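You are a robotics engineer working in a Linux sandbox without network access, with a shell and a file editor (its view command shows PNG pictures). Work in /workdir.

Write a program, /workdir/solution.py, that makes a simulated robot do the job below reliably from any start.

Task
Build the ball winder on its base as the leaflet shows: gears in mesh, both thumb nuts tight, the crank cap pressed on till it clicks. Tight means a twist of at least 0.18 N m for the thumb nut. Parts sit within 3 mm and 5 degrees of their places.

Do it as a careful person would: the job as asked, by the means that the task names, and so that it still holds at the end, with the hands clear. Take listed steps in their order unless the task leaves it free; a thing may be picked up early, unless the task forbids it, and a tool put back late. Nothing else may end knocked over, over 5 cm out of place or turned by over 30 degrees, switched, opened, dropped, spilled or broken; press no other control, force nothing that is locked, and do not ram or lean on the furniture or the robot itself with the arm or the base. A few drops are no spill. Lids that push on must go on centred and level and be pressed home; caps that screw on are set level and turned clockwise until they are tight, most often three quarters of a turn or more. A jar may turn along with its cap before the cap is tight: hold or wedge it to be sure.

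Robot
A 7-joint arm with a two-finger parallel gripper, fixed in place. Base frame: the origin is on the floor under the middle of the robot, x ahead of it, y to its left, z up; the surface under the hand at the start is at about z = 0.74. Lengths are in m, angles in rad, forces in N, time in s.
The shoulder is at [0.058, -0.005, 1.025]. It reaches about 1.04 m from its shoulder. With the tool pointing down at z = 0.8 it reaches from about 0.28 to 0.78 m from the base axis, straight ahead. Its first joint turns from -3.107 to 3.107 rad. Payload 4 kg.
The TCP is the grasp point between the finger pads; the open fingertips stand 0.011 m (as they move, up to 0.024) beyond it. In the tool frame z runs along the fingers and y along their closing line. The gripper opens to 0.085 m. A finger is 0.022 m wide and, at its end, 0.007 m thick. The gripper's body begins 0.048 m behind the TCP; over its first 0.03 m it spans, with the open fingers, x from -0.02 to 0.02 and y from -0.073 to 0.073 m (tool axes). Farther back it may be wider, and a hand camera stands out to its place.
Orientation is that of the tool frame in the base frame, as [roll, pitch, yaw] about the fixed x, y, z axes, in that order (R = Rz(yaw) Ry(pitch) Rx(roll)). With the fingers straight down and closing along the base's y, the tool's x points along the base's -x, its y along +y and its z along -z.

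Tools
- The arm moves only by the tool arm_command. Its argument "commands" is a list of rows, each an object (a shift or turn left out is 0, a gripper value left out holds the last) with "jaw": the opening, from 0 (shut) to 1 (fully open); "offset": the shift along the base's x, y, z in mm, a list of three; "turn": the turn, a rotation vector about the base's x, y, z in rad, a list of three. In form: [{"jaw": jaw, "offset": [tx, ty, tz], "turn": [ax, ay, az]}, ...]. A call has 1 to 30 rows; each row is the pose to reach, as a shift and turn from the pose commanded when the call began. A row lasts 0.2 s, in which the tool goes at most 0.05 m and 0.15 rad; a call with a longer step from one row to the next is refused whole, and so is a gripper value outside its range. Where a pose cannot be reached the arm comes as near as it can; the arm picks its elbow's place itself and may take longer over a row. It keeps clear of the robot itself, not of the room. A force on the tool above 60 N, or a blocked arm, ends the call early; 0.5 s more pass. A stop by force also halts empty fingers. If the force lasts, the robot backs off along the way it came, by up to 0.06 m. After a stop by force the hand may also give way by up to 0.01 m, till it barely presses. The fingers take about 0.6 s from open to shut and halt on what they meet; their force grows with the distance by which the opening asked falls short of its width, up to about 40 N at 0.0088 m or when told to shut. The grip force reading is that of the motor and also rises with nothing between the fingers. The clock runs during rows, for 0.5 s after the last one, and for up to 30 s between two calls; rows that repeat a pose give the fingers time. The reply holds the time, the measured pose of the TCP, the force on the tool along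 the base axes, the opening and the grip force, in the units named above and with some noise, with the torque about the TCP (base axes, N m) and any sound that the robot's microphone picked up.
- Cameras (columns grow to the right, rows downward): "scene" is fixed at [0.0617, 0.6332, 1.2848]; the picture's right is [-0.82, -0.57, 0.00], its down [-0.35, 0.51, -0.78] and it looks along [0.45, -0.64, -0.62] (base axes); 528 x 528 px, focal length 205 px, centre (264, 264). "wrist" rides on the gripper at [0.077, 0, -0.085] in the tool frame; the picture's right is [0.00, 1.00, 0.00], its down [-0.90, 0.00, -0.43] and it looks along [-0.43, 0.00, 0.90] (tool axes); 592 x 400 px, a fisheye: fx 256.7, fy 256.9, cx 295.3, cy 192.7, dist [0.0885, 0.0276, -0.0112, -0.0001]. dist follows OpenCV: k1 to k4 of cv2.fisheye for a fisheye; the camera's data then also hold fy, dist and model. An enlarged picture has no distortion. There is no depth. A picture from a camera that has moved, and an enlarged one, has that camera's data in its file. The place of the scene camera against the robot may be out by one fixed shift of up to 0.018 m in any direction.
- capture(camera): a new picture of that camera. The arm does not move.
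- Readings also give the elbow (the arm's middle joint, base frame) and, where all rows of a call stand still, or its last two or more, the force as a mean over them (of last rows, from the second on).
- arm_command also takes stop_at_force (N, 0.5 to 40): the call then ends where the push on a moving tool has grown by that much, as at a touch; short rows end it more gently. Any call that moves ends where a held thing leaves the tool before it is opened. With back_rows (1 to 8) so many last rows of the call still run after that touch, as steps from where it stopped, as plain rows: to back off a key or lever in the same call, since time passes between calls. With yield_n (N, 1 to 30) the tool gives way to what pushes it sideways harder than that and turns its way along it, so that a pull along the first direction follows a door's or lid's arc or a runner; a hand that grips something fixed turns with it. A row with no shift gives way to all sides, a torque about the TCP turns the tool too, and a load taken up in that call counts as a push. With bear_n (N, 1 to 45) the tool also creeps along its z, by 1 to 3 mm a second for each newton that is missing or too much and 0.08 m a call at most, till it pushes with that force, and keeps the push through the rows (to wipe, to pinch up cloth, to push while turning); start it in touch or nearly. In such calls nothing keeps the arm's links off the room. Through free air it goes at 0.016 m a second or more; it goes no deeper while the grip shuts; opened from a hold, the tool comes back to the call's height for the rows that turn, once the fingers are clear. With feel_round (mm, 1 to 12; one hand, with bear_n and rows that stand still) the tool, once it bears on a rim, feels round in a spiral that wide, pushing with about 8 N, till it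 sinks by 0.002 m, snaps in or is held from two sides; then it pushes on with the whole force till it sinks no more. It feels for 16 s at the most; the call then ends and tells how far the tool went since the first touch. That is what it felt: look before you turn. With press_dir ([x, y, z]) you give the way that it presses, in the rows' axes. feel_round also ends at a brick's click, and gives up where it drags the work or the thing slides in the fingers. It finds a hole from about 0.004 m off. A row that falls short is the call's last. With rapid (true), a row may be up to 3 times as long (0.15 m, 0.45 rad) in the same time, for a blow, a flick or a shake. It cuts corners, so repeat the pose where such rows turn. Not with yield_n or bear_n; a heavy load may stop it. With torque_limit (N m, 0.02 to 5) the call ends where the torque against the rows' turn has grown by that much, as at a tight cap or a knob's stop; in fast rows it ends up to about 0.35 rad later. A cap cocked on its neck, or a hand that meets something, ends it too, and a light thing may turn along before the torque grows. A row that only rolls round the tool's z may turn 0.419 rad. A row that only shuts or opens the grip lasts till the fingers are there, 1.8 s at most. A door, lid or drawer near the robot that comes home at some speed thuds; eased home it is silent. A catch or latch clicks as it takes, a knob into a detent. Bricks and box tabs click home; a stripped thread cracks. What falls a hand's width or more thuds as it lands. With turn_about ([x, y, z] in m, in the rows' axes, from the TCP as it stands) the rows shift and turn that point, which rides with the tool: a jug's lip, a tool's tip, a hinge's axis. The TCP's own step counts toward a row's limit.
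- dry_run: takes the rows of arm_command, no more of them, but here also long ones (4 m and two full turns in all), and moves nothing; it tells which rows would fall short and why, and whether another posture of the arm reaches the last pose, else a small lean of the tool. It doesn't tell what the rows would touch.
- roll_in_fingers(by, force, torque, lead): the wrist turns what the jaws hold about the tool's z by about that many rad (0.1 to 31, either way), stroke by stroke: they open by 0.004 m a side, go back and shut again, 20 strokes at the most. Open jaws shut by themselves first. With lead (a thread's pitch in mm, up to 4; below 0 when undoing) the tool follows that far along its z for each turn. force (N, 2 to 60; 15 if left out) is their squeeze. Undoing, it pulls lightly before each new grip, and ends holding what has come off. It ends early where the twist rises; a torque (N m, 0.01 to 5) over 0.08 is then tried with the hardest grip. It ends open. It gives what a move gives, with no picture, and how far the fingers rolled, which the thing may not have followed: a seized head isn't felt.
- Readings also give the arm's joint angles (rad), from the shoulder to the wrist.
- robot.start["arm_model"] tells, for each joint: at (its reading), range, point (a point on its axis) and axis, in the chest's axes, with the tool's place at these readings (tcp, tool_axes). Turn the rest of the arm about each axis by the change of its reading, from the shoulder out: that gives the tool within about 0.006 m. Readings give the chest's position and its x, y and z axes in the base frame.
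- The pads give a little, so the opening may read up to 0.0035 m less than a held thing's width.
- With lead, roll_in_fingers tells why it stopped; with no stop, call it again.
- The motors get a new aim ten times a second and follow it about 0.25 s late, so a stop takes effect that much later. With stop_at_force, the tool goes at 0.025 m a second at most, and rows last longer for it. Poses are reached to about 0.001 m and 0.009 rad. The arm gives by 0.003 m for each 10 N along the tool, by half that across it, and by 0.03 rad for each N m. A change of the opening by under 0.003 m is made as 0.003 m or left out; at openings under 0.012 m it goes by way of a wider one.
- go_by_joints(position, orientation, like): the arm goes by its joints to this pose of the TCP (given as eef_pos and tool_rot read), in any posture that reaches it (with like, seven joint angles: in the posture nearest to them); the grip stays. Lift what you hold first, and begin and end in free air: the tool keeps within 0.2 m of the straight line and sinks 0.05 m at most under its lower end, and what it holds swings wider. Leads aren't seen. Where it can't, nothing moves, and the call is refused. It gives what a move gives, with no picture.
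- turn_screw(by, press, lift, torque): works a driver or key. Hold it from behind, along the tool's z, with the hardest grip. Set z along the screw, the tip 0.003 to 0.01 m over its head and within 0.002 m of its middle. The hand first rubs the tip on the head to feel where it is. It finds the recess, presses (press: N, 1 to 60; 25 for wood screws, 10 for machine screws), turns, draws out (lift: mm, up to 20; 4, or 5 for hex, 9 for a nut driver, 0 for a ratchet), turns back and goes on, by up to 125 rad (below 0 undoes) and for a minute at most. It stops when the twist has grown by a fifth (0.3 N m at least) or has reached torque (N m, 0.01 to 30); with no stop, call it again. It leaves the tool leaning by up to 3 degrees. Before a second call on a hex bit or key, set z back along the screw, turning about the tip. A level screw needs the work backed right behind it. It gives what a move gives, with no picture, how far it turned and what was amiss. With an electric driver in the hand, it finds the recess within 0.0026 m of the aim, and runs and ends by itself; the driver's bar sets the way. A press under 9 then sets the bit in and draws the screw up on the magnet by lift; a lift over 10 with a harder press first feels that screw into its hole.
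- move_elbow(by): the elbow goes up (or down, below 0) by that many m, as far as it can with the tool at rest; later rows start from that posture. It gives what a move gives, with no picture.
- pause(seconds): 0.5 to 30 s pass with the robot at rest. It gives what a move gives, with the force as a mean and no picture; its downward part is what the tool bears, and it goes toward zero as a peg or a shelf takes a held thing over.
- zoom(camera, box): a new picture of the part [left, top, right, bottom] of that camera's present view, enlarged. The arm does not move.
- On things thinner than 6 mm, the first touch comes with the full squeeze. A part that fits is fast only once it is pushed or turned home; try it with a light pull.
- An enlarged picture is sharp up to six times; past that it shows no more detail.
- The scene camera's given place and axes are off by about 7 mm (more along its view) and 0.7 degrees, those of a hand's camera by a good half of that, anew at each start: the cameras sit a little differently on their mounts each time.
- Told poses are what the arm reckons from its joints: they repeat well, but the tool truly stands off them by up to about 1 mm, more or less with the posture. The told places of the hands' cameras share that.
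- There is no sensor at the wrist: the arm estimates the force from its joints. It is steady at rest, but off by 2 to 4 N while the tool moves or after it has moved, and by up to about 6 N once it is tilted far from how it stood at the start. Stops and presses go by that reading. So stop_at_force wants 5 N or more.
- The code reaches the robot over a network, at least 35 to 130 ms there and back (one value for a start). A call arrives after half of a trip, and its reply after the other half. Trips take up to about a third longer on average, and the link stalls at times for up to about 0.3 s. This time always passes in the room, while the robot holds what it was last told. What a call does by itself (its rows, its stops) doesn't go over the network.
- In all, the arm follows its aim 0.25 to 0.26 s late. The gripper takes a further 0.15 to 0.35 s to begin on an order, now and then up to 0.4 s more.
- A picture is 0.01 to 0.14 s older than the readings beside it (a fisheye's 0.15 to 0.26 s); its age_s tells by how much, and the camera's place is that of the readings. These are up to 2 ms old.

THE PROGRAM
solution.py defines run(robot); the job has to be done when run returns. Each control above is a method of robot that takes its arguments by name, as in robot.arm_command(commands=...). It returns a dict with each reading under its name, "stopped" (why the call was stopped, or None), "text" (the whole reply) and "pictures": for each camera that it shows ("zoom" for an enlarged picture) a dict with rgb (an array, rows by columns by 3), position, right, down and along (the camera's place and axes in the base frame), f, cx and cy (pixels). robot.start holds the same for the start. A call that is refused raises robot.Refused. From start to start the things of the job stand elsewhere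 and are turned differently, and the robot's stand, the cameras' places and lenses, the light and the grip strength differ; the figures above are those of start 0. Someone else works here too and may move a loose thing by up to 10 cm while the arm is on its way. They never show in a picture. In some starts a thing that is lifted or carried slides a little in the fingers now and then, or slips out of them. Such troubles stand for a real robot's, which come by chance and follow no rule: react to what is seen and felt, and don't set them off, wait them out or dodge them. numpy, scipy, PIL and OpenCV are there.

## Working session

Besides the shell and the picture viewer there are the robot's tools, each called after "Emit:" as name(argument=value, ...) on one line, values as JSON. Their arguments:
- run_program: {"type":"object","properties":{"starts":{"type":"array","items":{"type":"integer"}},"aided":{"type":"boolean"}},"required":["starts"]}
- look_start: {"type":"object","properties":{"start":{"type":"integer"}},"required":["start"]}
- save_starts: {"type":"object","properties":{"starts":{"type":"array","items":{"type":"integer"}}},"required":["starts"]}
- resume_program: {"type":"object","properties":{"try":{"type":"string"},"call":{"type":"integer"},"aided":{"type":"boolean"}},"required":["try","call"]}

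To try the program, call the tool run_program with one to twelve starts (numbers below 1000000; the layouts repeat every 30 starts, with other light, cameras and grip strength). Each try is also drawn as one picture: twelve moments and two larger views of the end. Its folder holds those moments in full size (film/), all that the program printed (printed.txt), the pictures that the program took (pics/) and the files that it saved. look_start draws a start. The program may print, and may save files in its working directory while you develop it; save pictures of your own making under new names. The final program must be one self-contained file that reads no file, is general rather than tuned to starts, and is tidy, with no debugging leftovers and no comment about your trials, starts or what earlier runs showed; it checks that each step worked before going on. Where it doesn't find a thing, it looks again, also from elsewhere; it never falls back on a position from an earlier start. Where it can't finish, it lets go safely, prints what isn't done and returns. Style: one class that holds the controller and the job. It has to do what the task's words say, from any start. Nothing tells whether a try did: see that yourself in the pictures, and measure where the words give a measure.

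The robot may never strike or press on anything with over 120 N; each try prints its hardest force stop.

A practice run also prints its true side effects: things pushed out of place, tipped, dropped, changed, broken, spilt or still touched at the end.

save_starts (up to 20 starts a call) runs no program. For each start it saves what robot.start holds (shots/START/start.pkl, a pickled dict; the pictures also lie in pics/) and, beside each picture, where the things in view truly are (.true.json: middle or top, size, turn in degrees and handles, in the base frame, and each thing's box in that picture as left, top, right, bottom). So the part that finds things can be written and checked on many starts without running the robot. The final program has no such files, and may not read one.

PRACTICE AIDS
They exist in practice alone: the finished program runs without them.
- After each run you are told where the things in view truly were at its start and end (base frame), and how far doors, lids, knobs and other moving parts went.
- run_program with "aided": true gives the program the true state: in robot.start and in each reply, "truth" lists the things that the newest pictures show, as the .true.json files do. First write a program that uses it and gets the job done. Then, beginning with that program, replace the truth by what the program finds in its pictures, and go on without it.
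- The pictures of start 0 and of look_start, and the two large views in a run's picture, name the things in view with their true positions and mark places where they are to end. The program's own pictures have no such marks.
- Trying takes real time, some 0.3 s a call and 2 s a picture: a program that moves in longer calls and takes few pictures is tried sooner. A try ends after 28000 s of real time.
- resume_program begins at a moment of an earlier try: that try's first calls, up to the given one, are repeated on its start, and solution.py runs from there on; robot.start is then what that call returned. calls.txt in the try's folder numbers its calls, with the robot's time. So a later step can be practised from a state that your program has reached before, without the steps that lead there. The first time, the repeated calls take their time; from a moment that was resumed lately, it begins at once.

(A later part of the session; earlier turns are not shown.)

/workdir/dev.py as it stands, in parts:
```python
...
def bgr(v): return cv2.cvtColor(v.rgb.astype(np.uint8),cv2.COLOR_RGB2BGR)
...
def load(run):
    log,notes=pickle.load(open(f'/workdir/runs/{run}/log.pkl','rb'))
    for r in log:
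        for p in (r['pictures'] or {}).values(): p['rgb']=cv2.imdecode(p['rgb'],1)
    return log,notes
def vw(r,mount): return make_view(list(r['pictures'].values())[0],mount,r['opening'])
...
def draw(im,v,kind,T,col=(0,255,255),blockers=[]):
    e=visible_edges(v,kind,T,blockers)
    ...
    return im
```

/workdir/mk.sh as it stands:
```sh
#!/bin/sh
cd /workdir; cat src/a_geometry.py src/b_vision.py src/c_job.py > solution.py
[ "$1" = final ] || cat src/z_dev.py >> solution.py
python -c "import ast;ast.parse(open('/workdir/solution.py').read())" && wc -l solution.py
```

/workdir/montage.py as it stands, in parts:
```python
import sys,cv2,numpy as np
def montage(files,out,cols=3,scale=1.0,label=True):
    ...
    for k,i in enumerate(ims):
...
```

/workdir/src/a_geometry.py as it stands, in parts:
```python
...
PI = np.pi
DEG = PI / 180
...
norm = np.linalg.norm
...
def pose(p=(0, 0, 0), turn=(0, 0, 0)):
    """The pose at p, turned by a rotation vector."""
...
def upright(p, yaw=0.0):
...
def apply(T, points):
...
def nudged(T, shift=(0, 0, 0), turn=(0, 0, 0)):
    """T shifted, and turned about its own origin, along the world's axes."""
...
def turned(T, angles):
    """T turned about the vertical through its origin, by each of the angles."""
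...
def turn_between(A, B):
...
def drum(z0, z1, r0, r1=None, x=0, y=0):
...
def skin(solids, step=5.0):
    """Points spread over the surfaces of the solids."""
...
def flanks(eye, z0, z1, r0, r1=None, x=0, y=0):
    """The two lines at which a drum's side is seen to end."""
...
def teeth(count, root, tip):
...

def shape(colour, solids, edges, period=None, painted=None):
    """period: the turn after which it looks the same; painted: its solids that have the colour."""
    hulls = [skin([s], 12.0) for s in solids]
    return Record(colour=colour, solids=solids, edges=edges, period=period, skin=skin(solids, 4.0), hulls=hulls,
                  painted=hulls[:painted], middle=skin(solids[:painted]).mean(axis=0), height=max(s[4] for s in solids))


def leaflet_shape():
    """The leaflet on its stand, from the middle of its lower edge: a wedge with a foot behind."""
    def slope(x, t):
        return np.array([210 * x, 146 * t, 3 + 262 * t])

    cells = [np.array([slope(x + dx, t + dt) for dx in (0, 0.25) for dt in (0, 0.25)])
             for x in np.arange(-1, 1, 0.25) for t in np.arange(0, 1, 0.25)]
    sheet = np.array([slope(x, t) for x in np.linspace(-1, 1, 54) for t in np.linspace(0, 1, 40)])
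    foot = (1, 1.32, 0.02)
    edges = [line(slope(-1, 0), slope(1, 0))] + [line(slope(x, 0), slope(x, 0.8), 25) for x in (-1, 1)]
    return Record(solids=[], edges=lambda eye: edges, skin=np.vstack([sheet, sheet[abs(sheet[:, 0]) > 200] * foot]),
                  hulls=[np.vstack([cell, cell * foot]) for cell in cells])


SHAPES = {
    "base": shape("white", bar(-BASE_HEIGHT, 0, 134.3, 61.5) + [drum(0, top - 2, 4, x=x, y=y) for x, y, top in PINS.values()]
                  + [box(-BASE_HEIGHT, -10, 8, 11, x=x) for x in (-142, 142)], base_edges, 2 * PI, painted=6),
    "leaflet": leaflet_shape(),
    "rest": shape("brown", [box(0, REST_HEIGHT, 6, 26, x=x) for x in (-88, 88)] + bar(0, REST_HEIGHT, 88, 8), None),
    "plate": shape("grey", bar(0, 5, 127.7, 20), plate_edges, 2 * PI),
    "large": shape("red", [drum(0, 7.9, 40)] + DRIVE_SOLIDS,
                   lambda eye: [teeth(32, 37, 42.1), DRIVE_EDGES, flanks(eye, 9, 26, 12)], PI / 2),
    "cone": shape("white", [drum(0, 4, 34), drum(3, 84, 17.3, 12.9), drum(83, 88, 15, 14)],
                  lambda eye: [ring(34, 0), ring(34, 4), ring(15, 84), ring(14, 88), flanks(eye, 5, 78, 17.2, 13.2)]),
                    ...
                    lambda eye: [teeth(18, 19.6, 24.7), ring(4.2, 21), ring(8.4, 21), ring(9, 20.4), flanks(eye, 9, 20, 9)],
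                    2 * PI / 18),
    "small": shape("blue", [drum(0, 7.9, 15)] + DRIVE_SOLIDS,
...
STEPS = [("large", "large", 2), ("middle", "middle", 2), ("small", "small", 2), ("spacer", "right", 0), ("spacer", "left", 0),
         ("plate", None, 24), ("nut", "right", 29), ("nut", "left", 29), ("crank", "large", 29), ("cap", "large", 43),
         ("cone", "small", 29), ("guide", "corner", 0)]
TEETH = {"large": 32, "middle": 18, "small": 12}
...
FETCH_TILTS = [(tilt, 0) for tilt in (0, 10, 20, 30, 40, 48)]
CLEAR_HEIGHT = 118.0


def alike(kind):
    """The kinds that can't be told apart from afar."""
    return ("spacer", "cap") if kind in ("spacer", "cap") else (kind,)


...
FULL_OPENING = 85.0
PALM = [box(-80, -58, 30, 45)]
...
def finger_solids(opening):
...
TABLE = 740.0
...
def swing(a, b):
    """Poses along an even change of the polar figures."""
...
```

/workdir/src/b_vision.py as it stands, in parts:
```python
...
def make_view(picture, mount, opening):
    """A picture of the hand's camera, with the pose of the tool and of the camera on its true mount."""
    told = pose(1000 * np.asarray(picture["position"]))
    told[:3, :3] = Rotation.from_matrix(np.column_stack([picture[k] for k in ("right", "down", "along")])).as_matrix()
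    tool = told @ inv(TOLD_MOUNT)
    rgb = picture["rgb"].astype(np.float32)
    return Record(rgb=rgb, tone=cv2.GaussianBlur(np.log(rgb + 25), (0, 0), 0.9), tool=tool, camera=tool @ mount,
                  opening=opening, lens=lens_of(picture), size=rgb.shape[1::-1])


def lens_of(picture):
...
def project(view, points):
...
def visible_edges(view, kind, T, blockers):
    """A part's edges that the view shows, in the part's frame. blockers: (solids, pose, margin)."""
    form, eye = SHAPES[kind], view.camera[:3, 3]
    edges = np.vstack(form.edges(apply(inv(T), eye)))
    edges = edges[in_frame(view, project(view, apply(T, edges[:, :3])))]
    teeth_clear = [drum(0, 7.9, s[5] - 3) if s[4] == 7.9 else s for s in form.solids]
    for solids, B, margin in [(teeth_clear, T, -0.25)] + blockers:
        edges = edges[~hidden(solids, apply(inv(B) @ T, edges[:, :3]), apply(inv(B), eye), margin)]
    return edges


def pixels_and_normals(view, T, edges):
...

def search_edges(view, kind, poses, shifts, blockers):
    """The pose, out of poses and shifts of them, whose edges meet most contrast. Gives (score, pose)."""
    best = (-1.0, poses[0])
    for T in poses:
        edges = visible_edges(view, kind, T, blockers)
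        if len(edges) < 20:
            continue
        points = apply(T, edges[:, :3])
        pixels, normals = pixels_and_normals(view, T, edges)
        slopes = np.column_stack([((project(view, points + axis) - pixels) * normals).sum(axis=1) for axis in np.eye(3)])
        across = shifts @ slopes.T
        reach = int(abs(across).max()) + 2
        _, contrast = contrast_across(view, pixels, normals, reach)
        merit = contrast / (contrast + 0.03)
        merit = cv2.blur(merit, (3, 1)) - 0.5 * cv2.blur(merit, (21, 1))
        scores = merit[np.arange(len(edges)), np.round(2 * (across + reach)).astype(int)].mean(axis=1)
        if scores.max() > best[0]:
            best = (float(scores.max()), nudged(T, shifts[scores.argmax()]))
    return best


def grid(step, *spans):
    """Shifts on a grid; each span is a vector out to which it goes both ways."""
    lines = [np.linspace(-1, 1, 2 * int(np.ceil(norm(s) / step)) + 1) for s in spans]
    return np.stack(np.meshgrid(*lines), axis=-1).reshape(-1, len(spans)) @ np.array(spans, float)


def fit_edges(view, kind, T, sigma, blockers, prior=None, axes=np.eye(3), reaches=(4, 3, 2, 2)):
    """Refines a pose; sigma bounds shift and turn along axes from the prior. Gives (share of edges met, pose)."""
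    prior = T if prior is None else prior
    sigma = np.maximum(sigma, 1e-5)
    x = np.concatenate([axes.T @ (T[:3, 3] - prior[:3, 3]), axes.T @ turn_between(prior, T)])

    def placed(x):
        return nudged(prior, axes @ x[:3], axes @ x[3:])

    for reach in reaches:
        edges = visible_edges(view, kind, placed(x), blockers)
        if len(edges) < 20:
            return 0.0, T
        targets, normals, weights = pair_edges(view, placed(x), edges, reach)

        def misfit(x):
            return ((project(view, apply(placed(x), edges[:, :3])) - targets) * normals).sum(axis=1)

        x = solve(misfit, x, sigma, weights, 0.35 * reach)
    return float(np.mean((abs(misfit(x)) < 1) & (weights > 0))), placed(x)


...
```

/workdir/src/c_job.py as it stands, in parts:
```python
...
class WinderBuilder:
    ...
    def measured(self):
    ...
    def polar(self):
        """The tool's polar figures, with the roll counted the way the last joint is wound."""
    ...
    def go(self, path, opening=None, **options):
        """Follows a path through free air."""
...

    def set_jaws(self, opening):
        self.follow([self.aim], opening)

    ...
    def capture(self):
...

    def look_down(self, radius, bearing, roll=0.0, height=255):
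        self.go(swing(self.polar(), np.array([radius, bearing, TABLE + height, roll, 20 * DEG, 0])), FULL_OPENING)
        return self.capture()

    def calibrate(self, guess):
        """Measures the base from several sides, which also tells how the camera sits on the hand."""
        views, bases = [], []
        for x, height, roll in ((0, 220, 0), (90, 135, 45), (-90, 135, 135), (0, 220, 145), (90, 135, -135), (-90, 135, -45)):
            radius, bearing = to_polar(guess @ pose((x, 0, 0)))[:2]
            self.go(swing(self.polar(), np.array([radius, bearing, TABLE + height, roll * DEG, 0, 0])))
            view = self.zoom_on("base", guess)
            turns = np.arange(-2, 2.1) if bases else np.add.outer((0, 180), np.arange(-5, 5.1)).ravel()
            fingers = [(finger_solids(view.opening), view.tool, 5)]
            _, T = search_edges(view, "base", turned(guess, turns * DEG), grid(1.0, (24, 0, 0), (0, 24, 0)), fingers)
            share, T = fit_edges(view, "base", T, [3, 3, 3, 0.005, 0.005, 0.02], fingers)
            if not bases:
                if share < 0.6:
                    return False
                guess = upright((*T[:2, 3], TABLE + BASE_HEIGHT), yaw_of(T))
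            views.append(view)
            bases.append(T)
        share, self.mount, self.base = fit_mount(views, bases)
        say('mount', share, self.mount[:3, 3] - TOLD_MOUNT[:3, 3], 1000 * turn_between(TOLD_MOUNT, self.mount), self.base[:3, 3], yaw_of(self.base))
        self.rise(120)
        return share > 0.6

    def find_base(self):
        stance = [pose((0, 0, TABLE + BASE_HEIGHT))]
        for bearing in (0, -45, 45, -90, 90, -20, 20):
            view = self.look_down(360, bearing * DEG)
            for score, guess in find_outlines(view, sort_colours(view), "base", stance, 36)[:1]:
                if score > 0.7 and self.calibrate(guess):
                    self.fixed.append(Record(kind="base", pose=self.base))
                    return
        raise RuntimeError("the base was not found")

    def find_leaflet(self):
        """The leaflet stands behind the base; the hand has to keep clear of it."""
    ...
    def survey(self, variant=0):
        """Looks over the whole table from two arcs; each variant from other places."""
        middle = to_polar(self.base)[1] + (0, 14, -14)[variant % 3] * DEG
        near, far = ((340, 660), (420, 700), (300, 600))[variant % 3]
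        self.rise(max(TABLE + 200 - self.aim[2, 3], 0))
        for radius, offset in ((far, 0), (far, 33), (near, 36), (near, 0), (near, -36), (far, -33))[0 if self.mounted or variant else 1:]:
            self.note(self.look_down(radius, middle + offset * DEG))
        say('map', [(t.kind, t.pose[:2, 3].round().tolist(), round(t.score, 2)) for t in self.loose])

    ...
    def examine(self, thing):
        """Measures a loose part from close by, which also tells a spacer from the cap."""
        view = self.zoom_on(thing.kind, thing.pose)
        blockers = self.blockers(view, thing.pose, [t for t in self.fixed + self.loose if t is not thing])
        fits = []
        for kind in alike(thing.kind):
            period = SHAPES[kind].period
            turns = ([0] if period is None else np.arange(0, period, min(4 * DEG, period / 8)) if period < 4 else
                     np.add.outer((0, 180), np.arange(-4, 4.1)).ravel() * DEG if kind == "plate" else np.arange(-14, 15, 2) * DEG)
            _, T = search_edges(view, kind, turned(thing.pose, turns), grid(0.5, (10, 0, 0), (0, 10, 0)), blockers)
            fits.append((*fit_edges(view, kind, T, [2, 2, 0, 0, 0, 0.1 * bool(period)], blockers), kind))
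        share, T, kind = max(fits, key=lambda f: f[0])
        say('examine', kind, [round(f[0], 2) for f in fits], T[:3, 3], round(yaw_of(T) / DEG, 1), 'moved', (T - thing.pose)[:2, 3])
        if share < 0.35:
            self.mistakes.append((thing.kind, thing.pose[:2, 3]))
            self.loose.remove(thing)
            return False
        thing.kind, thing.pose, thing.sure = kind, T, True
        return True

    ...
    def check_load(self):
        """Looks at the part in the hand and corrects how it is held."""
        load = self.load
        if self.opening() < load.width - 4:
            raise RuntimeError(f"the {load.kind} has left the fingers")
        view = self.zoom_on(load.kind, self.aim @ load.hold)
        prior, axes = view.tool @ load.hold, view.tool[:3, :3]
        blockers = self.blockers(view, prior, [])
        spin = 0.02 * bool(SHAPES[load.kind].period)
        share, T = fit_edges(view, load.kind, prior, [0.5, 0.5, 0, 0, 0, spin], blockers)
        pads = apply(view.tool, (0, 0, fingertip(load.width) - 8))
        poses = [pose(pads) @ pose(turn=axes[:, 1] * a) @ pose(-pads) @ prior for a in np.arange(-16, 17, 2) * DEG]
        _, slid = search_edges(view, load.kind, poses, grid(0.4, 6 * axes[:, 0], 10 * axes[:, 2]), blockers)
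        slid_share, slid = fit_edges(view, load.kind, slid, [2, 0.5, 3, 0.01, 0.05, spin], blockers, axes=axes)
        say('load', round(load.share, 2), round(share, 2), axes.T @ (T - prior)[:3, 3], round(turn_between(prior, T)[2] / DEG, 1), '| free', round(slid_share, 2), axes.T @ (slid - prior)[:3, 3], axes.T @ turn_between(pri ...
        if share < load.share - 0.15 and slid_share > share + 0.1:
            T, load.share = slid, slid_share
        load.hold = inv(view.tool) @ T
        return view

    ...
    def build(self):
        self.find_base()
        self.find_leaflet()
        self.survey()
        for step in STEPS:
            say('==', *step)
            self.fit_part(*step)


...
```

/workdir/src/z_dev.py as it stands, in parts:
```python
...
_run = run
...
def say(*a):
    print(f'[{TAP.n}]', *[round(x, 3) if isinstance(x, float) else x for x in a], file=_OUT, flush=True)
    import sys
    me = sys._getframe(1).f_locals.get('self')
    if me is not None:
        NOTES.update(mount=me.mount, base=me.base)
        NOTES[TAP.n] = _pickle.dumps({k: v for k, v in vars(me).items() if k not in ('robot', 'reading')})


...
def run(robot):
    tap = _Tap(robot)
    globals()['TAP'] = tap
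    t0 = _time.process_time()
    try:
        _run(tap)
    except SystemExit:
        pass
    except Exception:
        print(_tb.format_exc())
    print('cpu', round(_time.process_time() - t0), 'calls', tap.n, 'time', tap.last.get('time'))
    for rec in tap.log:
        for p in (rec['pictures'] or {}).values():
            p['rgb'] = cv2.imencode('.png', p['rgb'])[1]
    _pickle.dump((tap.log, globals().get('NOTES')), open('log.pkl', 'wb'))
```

```bash
cd /workdir && cut -c1-260 runs/011_start0/say.txt; wc -l src/*
```

```text
[16] mount 0.833 [-0.21  4.96 -1.87] [-3.81  6.4  -1.22] [584.5  149.94 755.98] -1.571
[30] map [('large', [505.0, 451.0], 0.94), ('cone', [388.0, 39.0], 0.92), ('nut', [696.0, -198.0], 0.91), ('middle', [490.0, 552.0], 0.91), ('nut', [503.0, -41.0], 0.89), ('small', [358.0, 233.0], 0.87), ('guide', [598.0, -186.0], 0.87), ('cap', [623.0, 4.0], 
[30] == large large 2
[33] examine large [0.62] [503.31 447.86 740.  ] 3.9 moved [-0.9   0.22]
[33] take large [630.16  45.29 774.65 -11.37   0.     0.  ] 36 True
[37] width 22.7 39.6
[38] held 0.51 [ 0.24  0.35 34.22] planned [ 0.   -0.   34.65] turn [-0.09 -0.14  0.03]
[38] goal [534.47  11.32 792.2   18.7    0.14   0.09]
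[40] load 0.51 0.56 [ 0. -0. -0.] -0.1 | free 0.63 [ 0.42 -0.07 -0.5 ] [0.15 0.03 0.2 ]
[40] align [0.24 0.13 0.23] [2.17 3.51 3.35]
[41] lower 0.3 [-0.8, 0.0, 3.7] 
[44] confirm large 0.66 [ 0.13 -0.2   0.37] -12.0
[44] == middle middle 2
[47] examine middle [0.93] [488.83 552.7  740.  ] -0.0 moved [-0.91 -0.13]
[47] take middle [699.55  52.19 774.91 -22.24   0.     0.  ] 30 True
[51] width 17.9 39.2
[52] held 0.78 [-0.19  0.26 35.33] planned [ 0.   -0.   34.91] turn [-0.23 -0.05  0.41]
[52] goal [550.64  17.75 793.31  54.16   0.05   0.23]
[54] load 0.78 0.77 [-0.03  0.01 -0.  ] -0.0 | free 0.91 [ 0.3   0.18 -0.48] [-0.32  0.02 -0.28]
[54] align [0.2  0.19 0.36] [-0.97  0.52  4.79]
[55] lower 0.1 [0.5, 1.0, 3.0] 
[58] confirm middle 0.94 [ 0.3  -0.15 -0.  ] 0.1
[58] == small small 2
[61] examine small [0.69] [357.91 231.88 740.  ] 38.1 moved [ 0.08 -0.48]
[61] take small [377.52  37.9  774.65   0.17   0.     0.  ] 36 True
[65] width 24.1 39.4
[66] held 0.58 [-0.13  0.27 34.38] planned [ 0.   -0.   34.65] turn [ 0.07 -0.24 -0.12]
[66] goal [563.02  21.4  792.36  66.16   0.24  -0.07]
[68] load 0.58 0.63 [ 0.05 -0.02  0.  ] -0.1 | free 0.52 [-1.96  0.08  0.36] [-0.09 -2.12  0.49]
[68] align [ 0.49  0.19 -0.26] [-0.86 -2.09  4.69]
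[70] lower 0.1 [0.6, -0.3, 3.7] 
[73] confirm small 0.66 [0.06 0.06 0.42] -0.1
[73] == spacer right 0
[76] examine spacer [0.86, 0.4] [494.24 193.87 740.  ] 0.0 moved [-2.7   2.01]
[76] take spacer [475.55  24.06 769.41  -9.06   0.     0.  ] 30 True
[80] width 17.6 39.8
[81] held 0.79 [ 0.12  0.29 28.98] planned [ 0.   -0.   29.41] turn [-0.04 -0.24 -0.12]
[81] goal [525.29   3.81 784.96  56.06   0.24   0.05]
[83] load 0.79 0.86 [ 0.02 -0.03  0.  ] -0.0 | free 0.88 [ 0.01 -0.04 -0.03] [ 0.04 -0.11  0.  ]
[83] align [0.29 0.06 0.28] [-0.87  3.77 -0.43]
[84] lower 0.3 [-0.2, -0.7, 4.7] 
[87] confirm spacer 0.86 [-0.19  0.17 -0.37] 0.0
[87] == spacer left 0
[90] examine cap [0.44, 0.49] [619.13   2.5  740.  ] -0.0 moved [-1.16  5.29]
[93] examine cap [0.48, 0.82] [707.06   9.67 740.  ] -0.0 moved [-0.63 -0.2 ]
[106] map [('cap', [619.0, 2.0], 0.83), ('cap', [707.0, 10.0], 0.72), ('cone', [387.0, 37.0], 0.95), ('nut', [697.0, -197.0], 0.9), ('nut', [503.0, -41.0], 0.89), ('crank', [628.0, -82.0], 0.87), ('guide', [595.0, -187.0], 0.86), ('plate', [710.0, 373.0], 0.75
[119] map [('cap', [619.0, 2.0], 0.79), ('cap', [707.0, 10.0], 0.68), ('cone', [386.0, 38.0], 0.92), ('nut', [697.0, -198.0], 0.9), ('nut', [504.0, -39.0], 0.9), ('guide', [597.0, -187.0], 0.84), ('crank', [628.0, -82.0], 0.82), ('plate', [707.0, 373.0], 0.72)
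[132] map [('cap', [619.0, 2.0], 0.74), ('cap', [707.0, 10.0], 0.64), ('nut', [502.0, -39.0], 0.9), ('cone', [386.0, 38.0], 0.87), ('nut', [698.0, -198.0], 0.87), ('guide', [597.0, -185.0], 0.86), ('crank', [629.0, -82.0], 0.78), ('plate', [704.0, 368.0], 0.71
[145] map [('cap', [619.0, 2.0], 0.7), ('cap', [707.0, 10.0], 0.6), ('cone', [387.0, 37.0], 0.95), ('nut', [697.0, -196.0], 0.93), ('nut', [503.0, -40.0], 0.9), ('crank', [630.0, -82.0], 0.86), ('guide', [598.0, -186.0], 0.86), ('plate', [707.0, 370.0], 0.72)]
[158] map [('cap', [619.0, 2.0], 0.66), ('cap', [707.0, 10.0], 0.57), ('cone', [388.0, 38.0], 0.93), ('nut', [697.0, -198.0], 0.9), ('nut', [503.0, -41.0], 0.9), ('guide', [598.0, -187.0], 0.84), ('crank', [630.0, -82.0], 0.81), ('plate', [708.0, 372.0], 0.72)
  388 src/a_geometry.py
  322 src/b_vision.py
  465 src/c_job.py
   52 src/z_dev.py
 1227 total
```

```bash
cd /workdir && cat >> dev.py <<'EOF'
def state(notes,n):
    k=max(k for k in notes if isinstance(k,int) and k<=n); return Record(**pickle.loads(notes[k]))
def blockers_of(v,T,things):
    near=[t for t in things if SHAPES[t.kind].solids and norm(t.pose[:2,3]-T[:2,3])<160]
    return [(finger_solids(v.opening)+PALM,v.tool,0.8)]+[(SHAPES[t.kind].solids,t.pose,-0.3) for t in near]
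def show(run,calls,cols=4,scale=0.6,gain=1.0):
    log,n=load(run); ims=[]
    for c in calls:
        v=vw(log[c-1],n['mount']); im=np.clip(bgr(v)*gain,0,255).astype(np.uint8); s=state(n,c)
        if s.load is not None: draw(im,v,s.load.kind,v.tool@s.load.hold,blockers=blockers_of(v,v.tool,[]))
        cv2.putText(im,str(c),(4,24),0,0.8,(0,255,255),2); ims.append(im)
    montage(ims,'/tmp/m.png',cols,scale)
EOF
cat > t1.py <<'EOF'
exec(open('dev.py').read())
log,n=load('011_start0')
print(log[-1]['text'][:900]); print(log[-2]['joint angles'] if 'joint angles' in log[-2] else log[-3]['joint angles'])
show('011_start0',[38,40,44,54,68,83,90,93],gain=1.3)
EOF
python t1.py
```

```text
time: 278.3
eef_pos: [0.6937, 0.2858, 0.9957]
tool_rot: [3.14, -0.349, 0.426]
wrist_force: [1.5, -0.3, 0.9]
moment: [0.16, 0.08, 0.22]
gripper_width: 0.0851
grip_force: 0.0
joint angles: [3.063, -1.117, 1.588, 1.044, 1.354, 1.485, -0.567]
elbow: [0.4352, -0.0179, 1.2151]
out of reach, approached as far as the arm can: row 15 (row 15: joint 1 at its end (1 is at the shoulder); short by 0.034 m and 0.052 rad)
joints allow a turn about the tool's z of: [2.443, -3.491]
chest position: [-0.0002, -0.0, 1.0249]
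chest axes: [[1.0, 0.0, 0.0], [0.0, 1.0, 0.0], [0.0, 0.0, 1.0]]
[2.365, -0.78, 2.21, 1.215, 0.757, 1.105, -0.436]
```

View /tmp/m.png

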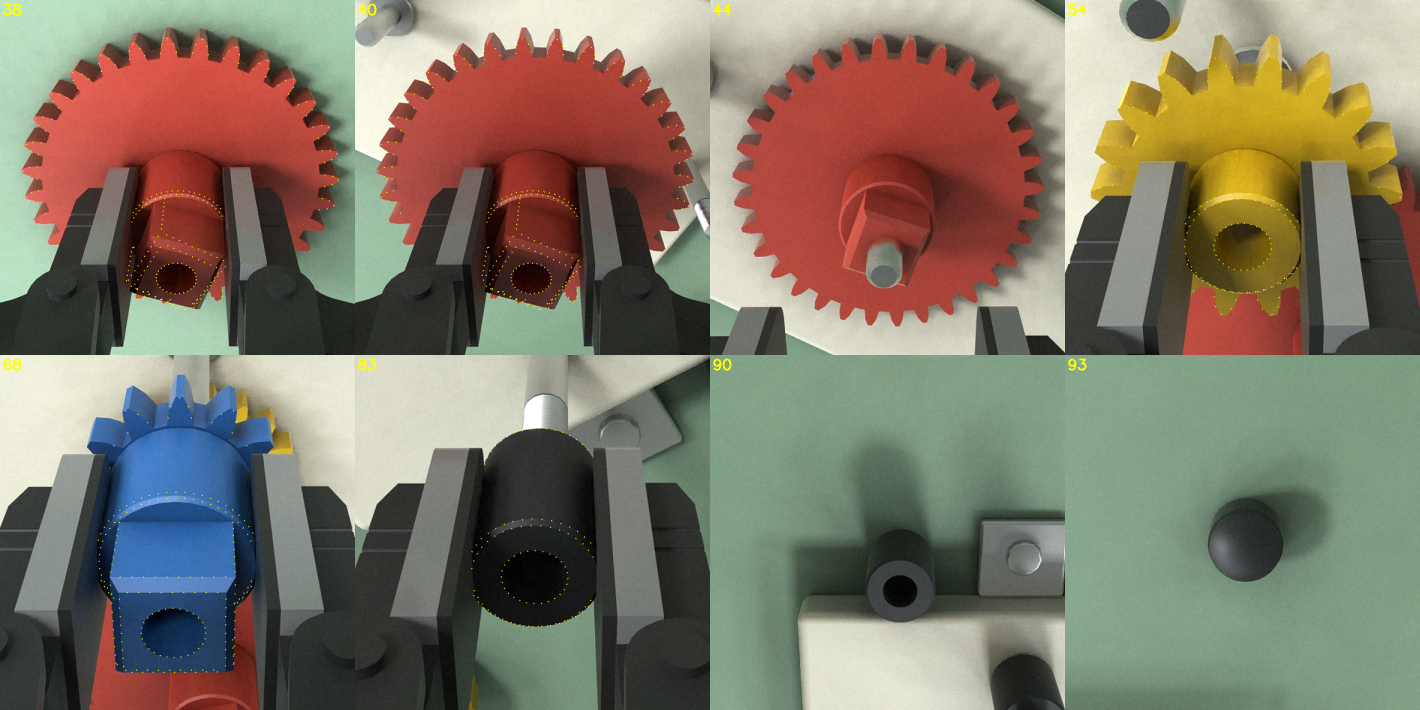

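```bash
cd /workdir && cat > t1.py <<'EOF'
exec(open('dev.py').read())
log,n=load('011_start0')
for r in log[:112:6]:
    r=r if 'joint angles' in r else log[r['n']-2]
    if 'joint angles' in r: print(r['n'],r['joint angles'],r['elbow'])
v=vw(log[89],n['mount']); s=state(n,89)
s=state(n,90); th=[t for t in s.loose if norm(t.pose[:2,3]-(619,5))<20][0]; print(th.pose[:3,3],th.kind)
bl=blockers_of(v,th.pose,s.fixed)
for T in (th.pose,pose((618.5,5,740))):
    sc,T1=search_edges(v,'spacer',[T],grid(0.5,(10,0,0),(0,10,0)),bl); print(sc,T1[:3,3],fit_edges(v,'spacer',T1,[2,2,0,0,0,0],bl)[0],len(visible_edges(v,'spacer',T,bl)))
EOF
python t1.py
```

```text
1 [-0.56, 0.126, -0.456, 1.946, -0.171, 0.883, 0.838] [0.099, -0.0319, 1.4431]
6 [-0.25, 0.777, -0.672, 1.457, 0.517, 1.089, 0.387] [0.3411, -0.0788, 1.328]
13 [0.197, 0.668, 0.124, 1.478, -0.091, 1.0, -2.279] [0.3169, 0.0459, 1.3549]
18 [0.019, 0.689, -0.513, 1.173, 0.417, 1.014, -0.26] [0.3252, -0.0011, 1.3509]
25 [-0.267, -0.089, -0.485, 2.175, -0.096, 0.698, 0.12] [0.02, 0.005, 1.4441]
31 [0.67, 0.923, -0.302, 0.948, 0.246, 1.295, -0.398] [0.3261, 0.2029, 1.2801]
37 [0.667, 1.045, -0.283, 1.073, 0.281, 1.054, -0.36] [0.3489, 0.22, 1.2371]
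43 [0.007, 0.738, -0.328, 1.45, 0.264, 0.991, 0.124] [0.3422, -0.004, 1.338]
49 [0.85, 1.21, -0.236, 0.572, 0.222, 1.374, -0.457] [0.3231, 0.2919, 1.1749]
55 [0.068, 0.89, -0.435, 1.426, 0.421, 0.922, 0.634] [0.3848, 0.0158, 1.292]
67 [0.101, 0.845, -0.515, 1.332, 0.428, 1.073, 0.852] [0.3719, 0.0251, 1.306]
72 [0.103, 0.833, -0.515, 1.323, 0.419, 1.087, 0.866] [0.368, 0.0248, 1.3101]
79 [0.3, 0.766, -0.18, 1.747, 0.209, 0.644, -0.339] [0.3399, 0.081, 1.3289]
85 [-0.154, 0.845, -0.367, 1.546, 0.372, 0.813, 0.689] [0.3689, -0.053, 1.306]
91 [-0.024, 0.956, -0.103, 0.845, 0.087, 1.346, -0.054] [0.403, -0.0138, 1.268]
97 [0.415, 0.518, -0.314, 1.421, 0.225, 0.885, -0.164] [0.2519, 0.0781, 1.3911]
103 [-0.347, -0.208, 0.202, 2.278, 0.084, 0.716, -0.091] [-0.0221, 0.024, 1.4371]
108 [0.281, 0.637, 0.007, 1.18, -0.002, 0.977, -0.002] [0.3021, 0.0638, 1.3631]
[620.28  -2.8  740.  ] cap
0.24713772535324097 [619.78   5.7  740.  ] 0.4409937888198758 161
0.4599713981151581 [618.    5.5 740. ] 0.8633540372670807 161
```

```bash
cd /workdir && sed -n '1,3p;86,88p' runs/011_start0/calls.txt | cut -c1-200; python - <<'EOF'
b=open('src/b_vision.py').read()
i=b.index('def search_edges'); j=b.index('def grid(')
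b=b[:i]+'''def edge_maps(view):
    """For each of twelve directions, how much the picture looks like an edge across it."""
    if view.edge_maps is None:
        du, dv = (cv2.Sobel(view.tone, cv2.CV_32F, *order, scale=0.125) for order in ((1, 0), (0, 1)))
        uu, uv, vv = (du * du).sum(axis=2), (du * dv).sum(axis=2), (dv * dv).sum(axis=2)
        maps = []
        for c, s in ((np.float32(np.cos(a)), np.float32(np.sin(a))) for a in np.arange(12) * PI / 12):
            contrast = np.sqrt(np.maximum(c * c * uu + 2 * c * s * uv + s * s * vv, 0))
            merit = contrast / (contrast + 0.03)
            maps.append(merit - 0.5 * cv2.blur(merit, (11, 11)))
        view.edge_maps = np.array(maps)
    return view.edge_maps


def search_edges(view, kind, poses, shifts, blockers):
    """The pose, out of poses and shifts of them, whose edges meet most contrast. Gives (score, pose)."""
    best = (-1.0, poses[0])
    for T in poses:
        edges = visible_edges(view, kind, T, blockers)
        if len(edges) < 20:
            continue
        points = apply(T, edges[:, :3])
        pixels, normals = pixels_and_normals(view, T, edges)
        slopes = np.array([project(view, points + axis) - pixels for axis in np.eye(3)])
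        u, v = (np.clip(pixels[:, k] + 0.5 + shifts @ slopes[..., k], 0, view.size[k] - 1).astype(int) for k in (0, 1))
        directions = np.round(np.arctan2(normals[:, 1], normals[:, 0]) * 12 / PI).astype(int) % 12
        scores = edge_maps(view)[directions, v, u].mean(axis=1)
        if scores.max() > best[0]:
            best = (float(scores.max()), nudged(T, shifts[scores.argmax()]))
    return best


def locate(view, kind, poses, shifts, sigma, blockers, axes=np.eye(3)):
    """Searches and then fits a part's edges. Gives (share of edges met, pose)."""
    _, T = search_edges(view, kind, poses, shifts, blockers)
    sigma = np.multiply(sigma, [1, 1, 1, 1, 1, SHAPES[kind].period is not None])
    share, T = fit_edges(view, kind, T, sigma, blockers, axes)
    if kind in ("large", "small"):
        by_teeth = [T @ upright((0, 0, 0), 2 * PI * k / TEETH[kind]) for k in range(TEETH[kind] // 4)]
        share, T = fit_edges(view, kind, search_edges(view, kind, by_teeth, np.zeros((1, 3)), blockers)[1], sigma, blockers, axes)
    return share, T


'''+b[j:]
b=b.replace("opening=opening, lens=lens_of(picture), size=rgb.shape[1::-1])","opening=opening, lens=lens_of(picture), size=rgb.shape[1::-1], edge_maps=None)")
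b=b.replace('''def fit_edges(view, kind, T, sigma, blockers, prior=None, axes=np.eye(3), reaches=(4, 3, 2, 2)):
    """Refines a pose; sigma bounds shift and turn along axes from the prior. Gives (share of edges met, pose)."""
    prior = T if prior is None else prior
    sigma = np.maximum(sigma, 1e-5)
    x = np.concatenate([axes.T @ (T[:3, 3] - prior[:3, 3]), axes.T @ turn_between(prior, T)])

    def placed(x):
        return nudged(prior, axes @ x[:3], axes @ x[3:])

    for reach in reaches:''','''def fit_edges(view, kind, T, sigma, blockers, axes=np.eye(3)):
    """Refines a pose; sigma bounds its shift and turn along axes. Gives (share of edges met, pose)."""
    sigma, x = np.maximum(sigma, 1e-5), np.zeros(6)

    def placed(x):
        return nudged(T, axes @ x[:3], axes @ x[3:])

    for reach in (4, 3, 2, 2):''')
b=b.replace('''    teeth_clear = [drum(0, 7.9, s[5] - 3) if s[4] == 7.9 else s for s in form.solids]
    for solids, B, margin in [(teeth_clear, T, -0.25)] + blockers:''','''    for solids, B, margin in [(form.opaque, T, -0.25)] + blockers:''')
open('src/b_vision.py','w').write(b)

a=open('src/a_geometry.py').read()
a=a.replace('''def shape(colour, solids, edges, period=None, painted=None):
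    """period: the turn after which it looks the same; painted: its solids that have the colour."""
    hulls = [skin([s], 12.0) for s in solids]
    return Record(colour=colour, solids=solids, edges=edges,''','''def shape(colour, solids, edges, period=None, painted=None, root=None):
    """period: the turn after which it looks the same; painted: how many solids have the colour; root: of a gear's teeth."""
    hulls = [skin([s], 12.0) for s in solids]
    opaque = solids if root is None else [drum(0, 7.9, root)] + solids[1:]
    return Record(colour=colour, solids=solids, opaque=opaque, edges=edges,''')
a=a.replace("DRIVE_EDGES, flanks(eye, 9, 26, 12)], PI / 2),\n    \"cone\"","DRIVE_EDGES, flanks(eye, 9, 26, 12)], PI / 2, root=37),\n    \"cone\"")
a=a.replace("                    2 * PI / 18),","                    2 * PI / 18, root=19.6),")
a=a.replace("DRIVE_EDGES, flanks(eye, 9, 26, 12)], PI / 2),\n    \"crank\"","DRIVE_EDGES, flanks(eye, 9, 26, 12)], PI / 2, root=12.1),\n    \"crank\"")
a=a.replace("return Record(solids=[], edges=lambda eye: edges,","return Record(solids=[], opaque=[], edges=lambda eye: edges,")
open('src/a_geometry.py','w').write(a)

c=open('src/c_job.py').read()
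c=c.replace('''    def look_down(self, radius, bearing, roll=0.0, height=255):
        self.go(swing(self.polar(), np.array([radius, bearing, TABLE + height, roll, 20 * DEG, 0])), FULL_OPENING)
        return self.capture()
''','''    def look_down(self, radius, bearing):
        """A picture from high above; further out, the hand is higher and leans outward."""
        height, tilt = np.interp(radius, (420, 660), (225, 255)), np.interp(radius, (420, 660), (8, 20))
        self.go(swing(self.polar(), np.array([radius, bearing, TABLE + height, 0, tilt * DEG, 0])), FULL_OPENING)
        self.straighten_elbow(0.25)
        return self.capture()
''')
c=c.replace('''    def set_jaws(''','''    def straighten_elbow(self, slack):
        """Brings the elbow up if the upper arm has rolled by more than slack, which keeps the joints off their ends."""
        if abs(self.reading["joint angles"][2]) > slack:
            self.reading = self.robot.move_elbow(by=0.2)
            self.aim = self.measured()
            say('elbow', self.reading["joint angles"], self.reading["text"][-200:])

    def set_jaws(''')
c=c.replace("self.look_down(360, bearing * DEG)","self.look_down(500, bearing * DEG)").replace("((340, 660), (420, 700), (300, 600))","((410, 660), (470, 700), (380, 600))")
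c=c.replace('''            _, T = search_edges(view, "base", turned(guess, turns * DEG), grid(1.0, (24, 0, 0), (0, 24, 0)), fingers)
            share, T = fit_edges(view, "base", T, [3, 3, 3, 0.005, 0.005, 0.02], fingers)
''','''            share, T = locate(view, "base", turned(guess, turns * DEG), grid(1.0, (24, 0, 0), (0, 24, 0)),
                              [3, 3, 3, 0.005, 0.005, 0.02], fingers)
''')
c=c.replace('''            period = SHAPES[kind].period
            turns = ([0] if period is None else np.arange(0, period, min(4 * DEG, period / 8)) if period < 4 else
                     np.add.outer((0, 180), np.arange(-4, 4.1)).ravel() * DEG if kind == "plate" else np.arange(-14, 15, 2) * DEG)
            _, T = search_edges(view, kind, turned(thing.pose, turns), grid(0.5, (10, 0, 0), (0, 10, 0)), blockers)
            fits.append((*fit_edges(view, kind, T, [2, 2, 0, 0, 0, 0.1 * bool(period)], blockers), kind))
''','''            poses = turned(thing.pose, np.multiply(TURNS_TO_TRY.get(kind, [0]), DEG))
            fits.append((*locate(view, kind, poses, grid(0.4, (12, 0, 0), (0, 12, 0)), [2, 2, 0, 0, 0, 0.1], blockers), kind))
''')
c=c.replace('''        period = SHAPES[kind].period
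        turns = np.arange(-6, 6.1, 1.5) * DEG if period else [0]
        _, T = search_edges(view, kind, turned(thing.pose, turns), grid(0.25, (2.5, 0, 0), (0, 2.5, 0)), blockers)
        share, T = fit_edges(view, kind, T, [1, 1, 0, 0, 0, 0.05 * bool(period)], blockers)
''','''        turns = np.arange(-5, 5.1) * DEG if SHAPES[kind].period else [0]
        share, T = locate(view, kind, turned(thing.pose, turns), grid(0.2, (2.5, 0, 0), (0, 2.5, 0)), [1, 1, 0, 0, 0, 0.05], blockers)
''')
c=c.replace('''        period = SHAPES[kind].period
        turns = np.arange(-12, 12.1, 2) * DEG if period else [0]
        _, T = search_edges(view, kind, turned(goal, turns), grid(0.4, (0, 0, 10)), blockers)
        share, T = fit_edges(view, kind, T, [0.3, 0.3, 1, 0.003, 0.003, 0.05 * bool(period)], blockers)
''','''        turns = np.arange(-5, 5.1) * DEG if SHAPES[kind].period else [0]
        share, T = locate(view, kind, turned(goal, turns), grid(0.4, (0, 0, 10)), [0.3, 0.3, 1, 0.003, 0.003, 0.05], blockers)
''')
c=c.replace("blockers, axes=axes)","blockers, axes)")
c=c.replace('''        self.find_base()
        self.find_leaflet()
        self.survey()
        for step in STEPS:
''','''        if self.base is None:
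            self.find_base()
            self.find_leaflet()
            self.survey()
        for step in STEPS[len(self.mounted):]:
''')
open('src/c_job.py','w').write(c)
a=open('src/a_geometry.py').read()
a=a.replace('''CLEAR_HEIGHT = 118.0
''','''CLEAR_HEIGHT = 118.0

# The turns, in degrees, that a close look tries from what the outline suggested.
TURNS_TO_TRY = {"large": np.arange(0, 11.25, 0.75), "middle": np.arange(0, 20, 1.25), "small": np.arange(0, 30, 2),
                "plate": np.add.outer((0, 180), np.arange(-4, 4.1, 0.5)).ravel(), "crank": np.arange(-14, 14.1),
                "guide": np.arange(0, 180, 5)}
''')
open('src/a_geometry.py','w').write(a)
z=open('src/z_dev.py').read()
z=z.replace("if k not in ('robot', 'reading')})","if k not in ('robot', 'reading')} | {'reading': {k: v for k, v in me.reading.items() if k != 'pictures'}})")
z=z.replace("        _run(tap)\n","""        if 'RESUME' in globals():
            import base64
            w = WinderBuilder.__new__(WinderBuilder)
            vars(w).update(_pickle.loads(base64.b64decode(RESUME)), robot=tap)
            tap.last = w.reading
            exec(RESUME_CODE, globals() | {'self': w})
        else:
            _run(tap)
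""")
open('src/z_dev.py','w').write(z)
open('mkres.py','w').write('''import sys,pickle,base64,os
run,n=sys.argv[1],int(sys.argv[2]); code=sys.stdin.read() if len(sys.argv)>3 else 'self.build()'
os.system('/workdir/mk.sh')
notes=pickle.load(open(f'/workdir/runs/{run}/log.pkl','rb'))[1]
open('/workdir/solution.py','a').write(f"RESUME={base64.b64encode(notes[n])!r}\\nRESUME_CODE={code!r}\\n")
''')
EOF
python t1.py | tail -2; ./mk.sh
```

```text
1 4.6 s arm_command
2 6.5 s arm_command
3 6.6 s capture
86 159.6 s arm_command
87 159.6 s zoom
88 165.6 s arm_command
0.4143765866756439 [618.28   5.2  740.  ] 0.8571428571428571 161
0.4684160053730011 [618.    5.5 740. ] 0.8633540372670807 161
1263 solution.py
```

Emit:
run_program(starts=[0], aided=true)

```text
start 0: the program ran to its end; ended at 220 s after 123 calls; force stops 0; side effects: bw spacer is still touched; picture: runs/012_start0/film.png
truly, at the start (base frame, m): large gear middle [0.504, 0.449, 0.76], turned -165.0 degrees; middle gear middle [0.489, 0.553, 0.75], turned 160.0 degrees; small gear middle [0.359, 0.232, 0.76], turned 38.0 degrees; bridge plate middle [0.708, 0.37, 0.754], turned -79.0 degrees; spacer middle [0.619, 0.005, 0.752], turned 91.0 degrees; spacer middle [0.495, 0.194, 0.752], turned 163.0 degrees; crank middle [0.645, -0.093, 0.764], turned -35.0 degrees; winding cone middle [0.388, 0.038, 0.784], turned 52.0 degrees; yarn guide middle [0.598, -0.187, 0.791], turned -72.0 degrees; thumb nut middle [0.697, -0.198, 0.747], turned 111.0 degrees; thumb nut middle [0.503, -0.04, 0.747], turned 179.0 degrees; crank cap middle [0.708, 0.01, 0.748], turned 44.0 degrees; leaflet middle [0.884, 0.15, 0.873], turned -90.0 degrees
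truly, at the end (base frame, m): large gear middle [0.585, 0.105, 0.778], turned 180.0 degrees; middle gear middle [0.585, 0.168, 0.768], turned -179.0 degrees; small gear middle [0.585, 0.206, 0.778], turned 88.0 degrees; bridge plate middle [0.708, 0.37, 0.754], turned -79.0 degrees; spacer middle [0.494, -0.146, 0.88], turned -10.0 degrees; spacer middle [0.585, 0.036, 0.768], turned -146.0 degrees; crank middle [0.645, -0.093, 0.764], turned -35.0 degrees; winding cone middle [0.388, 0.038, 0.784], turned 52.0 degrees; yarn guide middle [0.598, -0.187, 0.791], turned -72.0 degrees; thumb nut middle [0.697, -0.198, 0.747], turned 111.0 degrees; thumb nut middle [0.503, -0.04, 0.747], turned 179.0 degrees; crank cap middle [0.708, 0.01, 0.748], turned 44.0 degrees
Traceback (most recent call last):
  File "solution.py", line 1254, in run
    _run(tap)
    ~~~~^^^^^
  File "solution.py", line 1204, in run
    WinderBuilder(robot).build()
    ~~~~~~~~~~~~~~~~~~~~~~~~~~^^
  File "solution.py", line 1200, in build
    self.fit_part(*step)
    ~~~~~~~~~~~~~^^^^^^^
  File "solution.py", line 1180, in fit_part
    self.put_down(goals)
    ~~~~~~~~~~~~~^^^^^^^
  File "solution.py", line 1139, in put_down
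    self.bring_over(spot, 20)
    ~~~~~~~~~~~~~~~^^^^^^^^^^
  File "solution.py", line 1091, in bring_over
    self.travel(above @ inv(self.load.hold))
    ~~~~~~~~~~~^^^^^^^^^^^^^^^^^^^^^^^^^^^^^
  File "solution.py", line 825, in travel
    self.go(up + over + down or [target], opening)
    ~~~~~~~^^^^^^^^^^^^^^^^^^^^^^^^^^^^^^^^^^^^^^^
  File "solution.py", line 786, in go
    raise RuntimeError(f"the arm stopped on its way: {self.reading['stopped']}")
RuntimeError: the arm stopped on its way: None

cpu 35 calls 123 time 220.1
```

```bash
cd /workdir && cut -c1-220 runs/012_start0/say.txt | grep -v -e align -e width -e lower| tail -32; python - <<'EOF'
exec(open('dev.py').read())
log,n=load('012_start0')
print(log[-1]['text'][:700]); print([ (r['name'],r.get('joint angles')) for r in log[-6:]])
print([r['text'] for r in log if r['name']=='move_elbow'][:1])
EOF
```

```text
[45] load 0.62 0.69 [0.01 0.   0.  ] -0.0 | free 0.78 [ 0.53  0.01 -0.58] [0.02 0.07 0.05]
[50] confirm large 0.81 [ 0.27 -0.1   0.71] -0.3
[50] == middle middle 2
[53] examine middle [0.92] [488.85 552.53 740.  ] -0.0 moved [-0.54 -0.74]
[53] take middle [699.43  52.18 774.91   7.79   0.     0.  ] 30 True
[58] held 0.9 [-0.46  0.25 35.74] planned [ 0.   -0.   34.91] turn [ 0.3   0.11 -0.36]
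[58] goal [550.52  17.82 793.72  62.65  -0.1   -0.3 ]
[60] load 0.9 0.84 [-0.03 -0.   -0.  ] 0.0 | free 0.92 [ 0.25  0.01 -0.38] [ 0.01  0.04 -0.04]
[65] confirm middle 0.92 [ 0.44 -0.28  0.66] -0.1
[65] == small small 2
[68] examine small [0.69] [357.97 231.97 740.  ] 38.1 moved [ 0.08 -0.63]
[68] take small [377.62  37.9  774.65   0.15   0.     0.  ] 36 True
[73] held 0.56 [-1.03  0.15 35.55] planned [ 0.   -0.   34.65] turn [ 0.39  0.25 -0.26]
[73] goal [563.43  21.55 793.52  66.74  -0.25  -0.39]
[75] load 0.56 0.5 [-0.05 -0.    0.  ] 0.2 | free 0.55 [-1.33  0.02 -0.72] [ 0.09 -2.42  0.15]
[80] confirm small 0.68 [ 0.03 -0.19  1.09] -0.3
[80] == spacer right 0
[83] examine spacer [0.86, 0.52] [494.67 193.66 740.  ] 0.0 moved [-0.23 -0.79]
[83] take spacer [475.85  24.01 769.41  -9.01   0.    -0.  ] 30 True
[88] held 0.81 [-0.49  0.29 29.95] planned [ 0.   -0.   29.41] turn [ 0.22 -0.04  0.13]
[88] goal [525.62   3.91 785.93  56.26   0.04  -0.22]
[90] load 0.81 0.82 [ 0.01 -0.02 -0.  ] 0.0 | free 0.86 [ 0.16 -0.01 -0.17] [-0.01  0.03 -0.  ]
[95] load 0.81 0.61 [-0.09 -0.11 -0.  ] -0.0 | free 0.88 [-0.33  0.08 -0.33] [-0.4  -1.79  0.01]
[97] load 0.88 0.86 [0.01 0.01 0.  ] -0.0 | free 0.89 [ 0.02  0.04 -0.02] [-0.11 -0.   -0.  ]
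[101] load 0.88 0.56 [-0.12 -0.05 -0.  ] 0.0 | free 0.81 [-0.85  0.1  -0.18] [-0.45 -2.82  0.01]
[103] load 0.81 0.83 [ 0.    0.01 -0.  ] 0.0 | free 0.82 [-0.    0.04  0.01] [-0.1  -0.01 -0.  ]
[108] load 0.81 0.79 [-0.01 -0.01 -0.  ] -0.0 | free 0.81 [-0.02 -0.   -0.02] [-0.01 -0.07 -0.  ]
[113] confirm spacer 0.72 [ 0.05 -0.29  1.34] -0.0
[113] == spacer left 0
[116] examine spacer [0.86, 0.58] [618.22   5.41 740.  ] -0.0 moved [-1.25 -1.85]
[116] take spacer [558.27  -0.76 769.5   90.76  48.    -0.  ] 24 False
[122] held 0.91 [-13.95   0.33  27.22] planned [-13.37  -0.    29.24] turn [ 0.22  0.   -0.14]
time: 220.1
eef_pos: [0.482, -0.1432, 0.8975]
tool_rot: [3.14, -0.832, -0.201]
wrist_force: [0.5, 1.8, -0.1]
moment: [-0.25, -0.1, -0.01]
gripper_width: 0.0179
grip_force: 39.7
joint angles: [-1.328, 1.031, -1.48, 2.532, -0.881, -1.072, 1.349]
elbow: [0.1349, -0.3497, 1.247]
out of reach, approached as far as the arm can: row 19 (row 19: joint 4 at its end (1 is at the shoulder); short by 0.008 m and 0.07 rad)
joints allow a turn about the tool's z of: [4.887, -2.094]
chest position: [-0.0002, -0.0, 1.0249]
chest axes: [[1.0, 0.0, 0.0], [0.0, 1.0, 0.0], [0.0, 0.0, 1.0]]
[('arm_command', [-0.803, 1.173, -0.974, 1.178, 0.051, 1.243, 1.733]), ('arm_command', [-0.791, 1.299, -0.927, 1.194, 0.094, 1.14, 1.808]), ('arm_command', [-0.784, 1.353, -0.908, 1.19, 0.112, 1.103, 1.838]), ('arm_command', [-0.784, 1.351, -0.908, 1.19, 0.112, 1.103, 1.838]), ('zoom', None), ('arm_command', [-1.328, 1.031, -1.48, 2.532, -0.881, -1.072, 1.349])]
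['time: 49.1\neef_pos: [0.493, 0.4978, 0.9951]\ntool_rot: [-3.142, -0.349, 0.853]\nwrist_force: [1.9, 1.5, -0.5]\nmoment: [-0.19, 0.2, 0.23]\ngripper_width: 0.0851\ngrip_force: 0.1\njoint angles: [0.794, 0.641, -0.11, 1.182, 0.087, 0.974, -0.054]\nelbow: [0.2399, 0.175, 1.363]\nout of reach, approached as far as the arm can: row 1\nchest position: [-0.0002, -0.0, 1.0249]\nchest axes: [[1.0, 0.0, 0.0], [0.0, 1.0, 0.0], [0.0, 0.0, 1.0]]']
```

```bash
cd /workdir && sed -n '/== spacer right/,/== spacer left/p' runs/012_start0/say.txt | grep -e align -e lower | cut -c1-150; grep -e mount -e elbow runs/012_start0/say.txt | cut -c1-110; python - <<'EOF'
exec(open('dev.py').read())
show('012_start0',[90,95,108,113],gain=1.3)
EOF
```

```text
[90] align [-0.41 -0.27 -0.03] [-0.18  4.63  7.69]
[92] lower 27.4 [-0.8, -0.7, 0.1] stopped in row 5: the force on
[95] align [-0.15 -0.46  0.34] [35.04 -9.31 -0.07]
[97] align [ 0.09 -0.   -1.1 ] [-0.96  4.02 -0.22]
[98] lower 27.6 [1.6, 0.7, -0.4] stopped in row 3: the force on
[101] align [-0.15 -0.31  0.43] [ 46.55 -12.96   0.47]
[103] align [-0.5   0.37  0.03] [ 4.85 -2.05  2.46]
[105] lower 27.7 [2.4, -1.9, 1.3] stopped in row 3: the force on
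[108] align [-0.37 -0.37  0.39] [ 3.94  5.2  -0.04]
[110] lower 0.4 [0.4, 1.2, 3.0] 
[16] mount 0.84 [-0.3   4.94 -2.1 ] [-4.29  7.46 -1.64] [584.45 150.22 755.98] -1.57
[22] elbow [0.794, 0.641, -0.11, 1.182, 0.087, 0.974, -0.054] 974, -0.054]
elbow: [0.2399, 0.175, 1.363]
[29] elbow [-0.077, 0.237, 0.342, 1.888, -0.113, 0.894, 0.122] 894, 0.122]
elbow: [0.16, -0.0132, 1.4331]
[32] elbow [-0.133, 0.642, 0.316, 1.194, -0.251, 0.99, 0.164] 99, 0.164]
elbow: [0.3101, -0.039, 1.3609]
```

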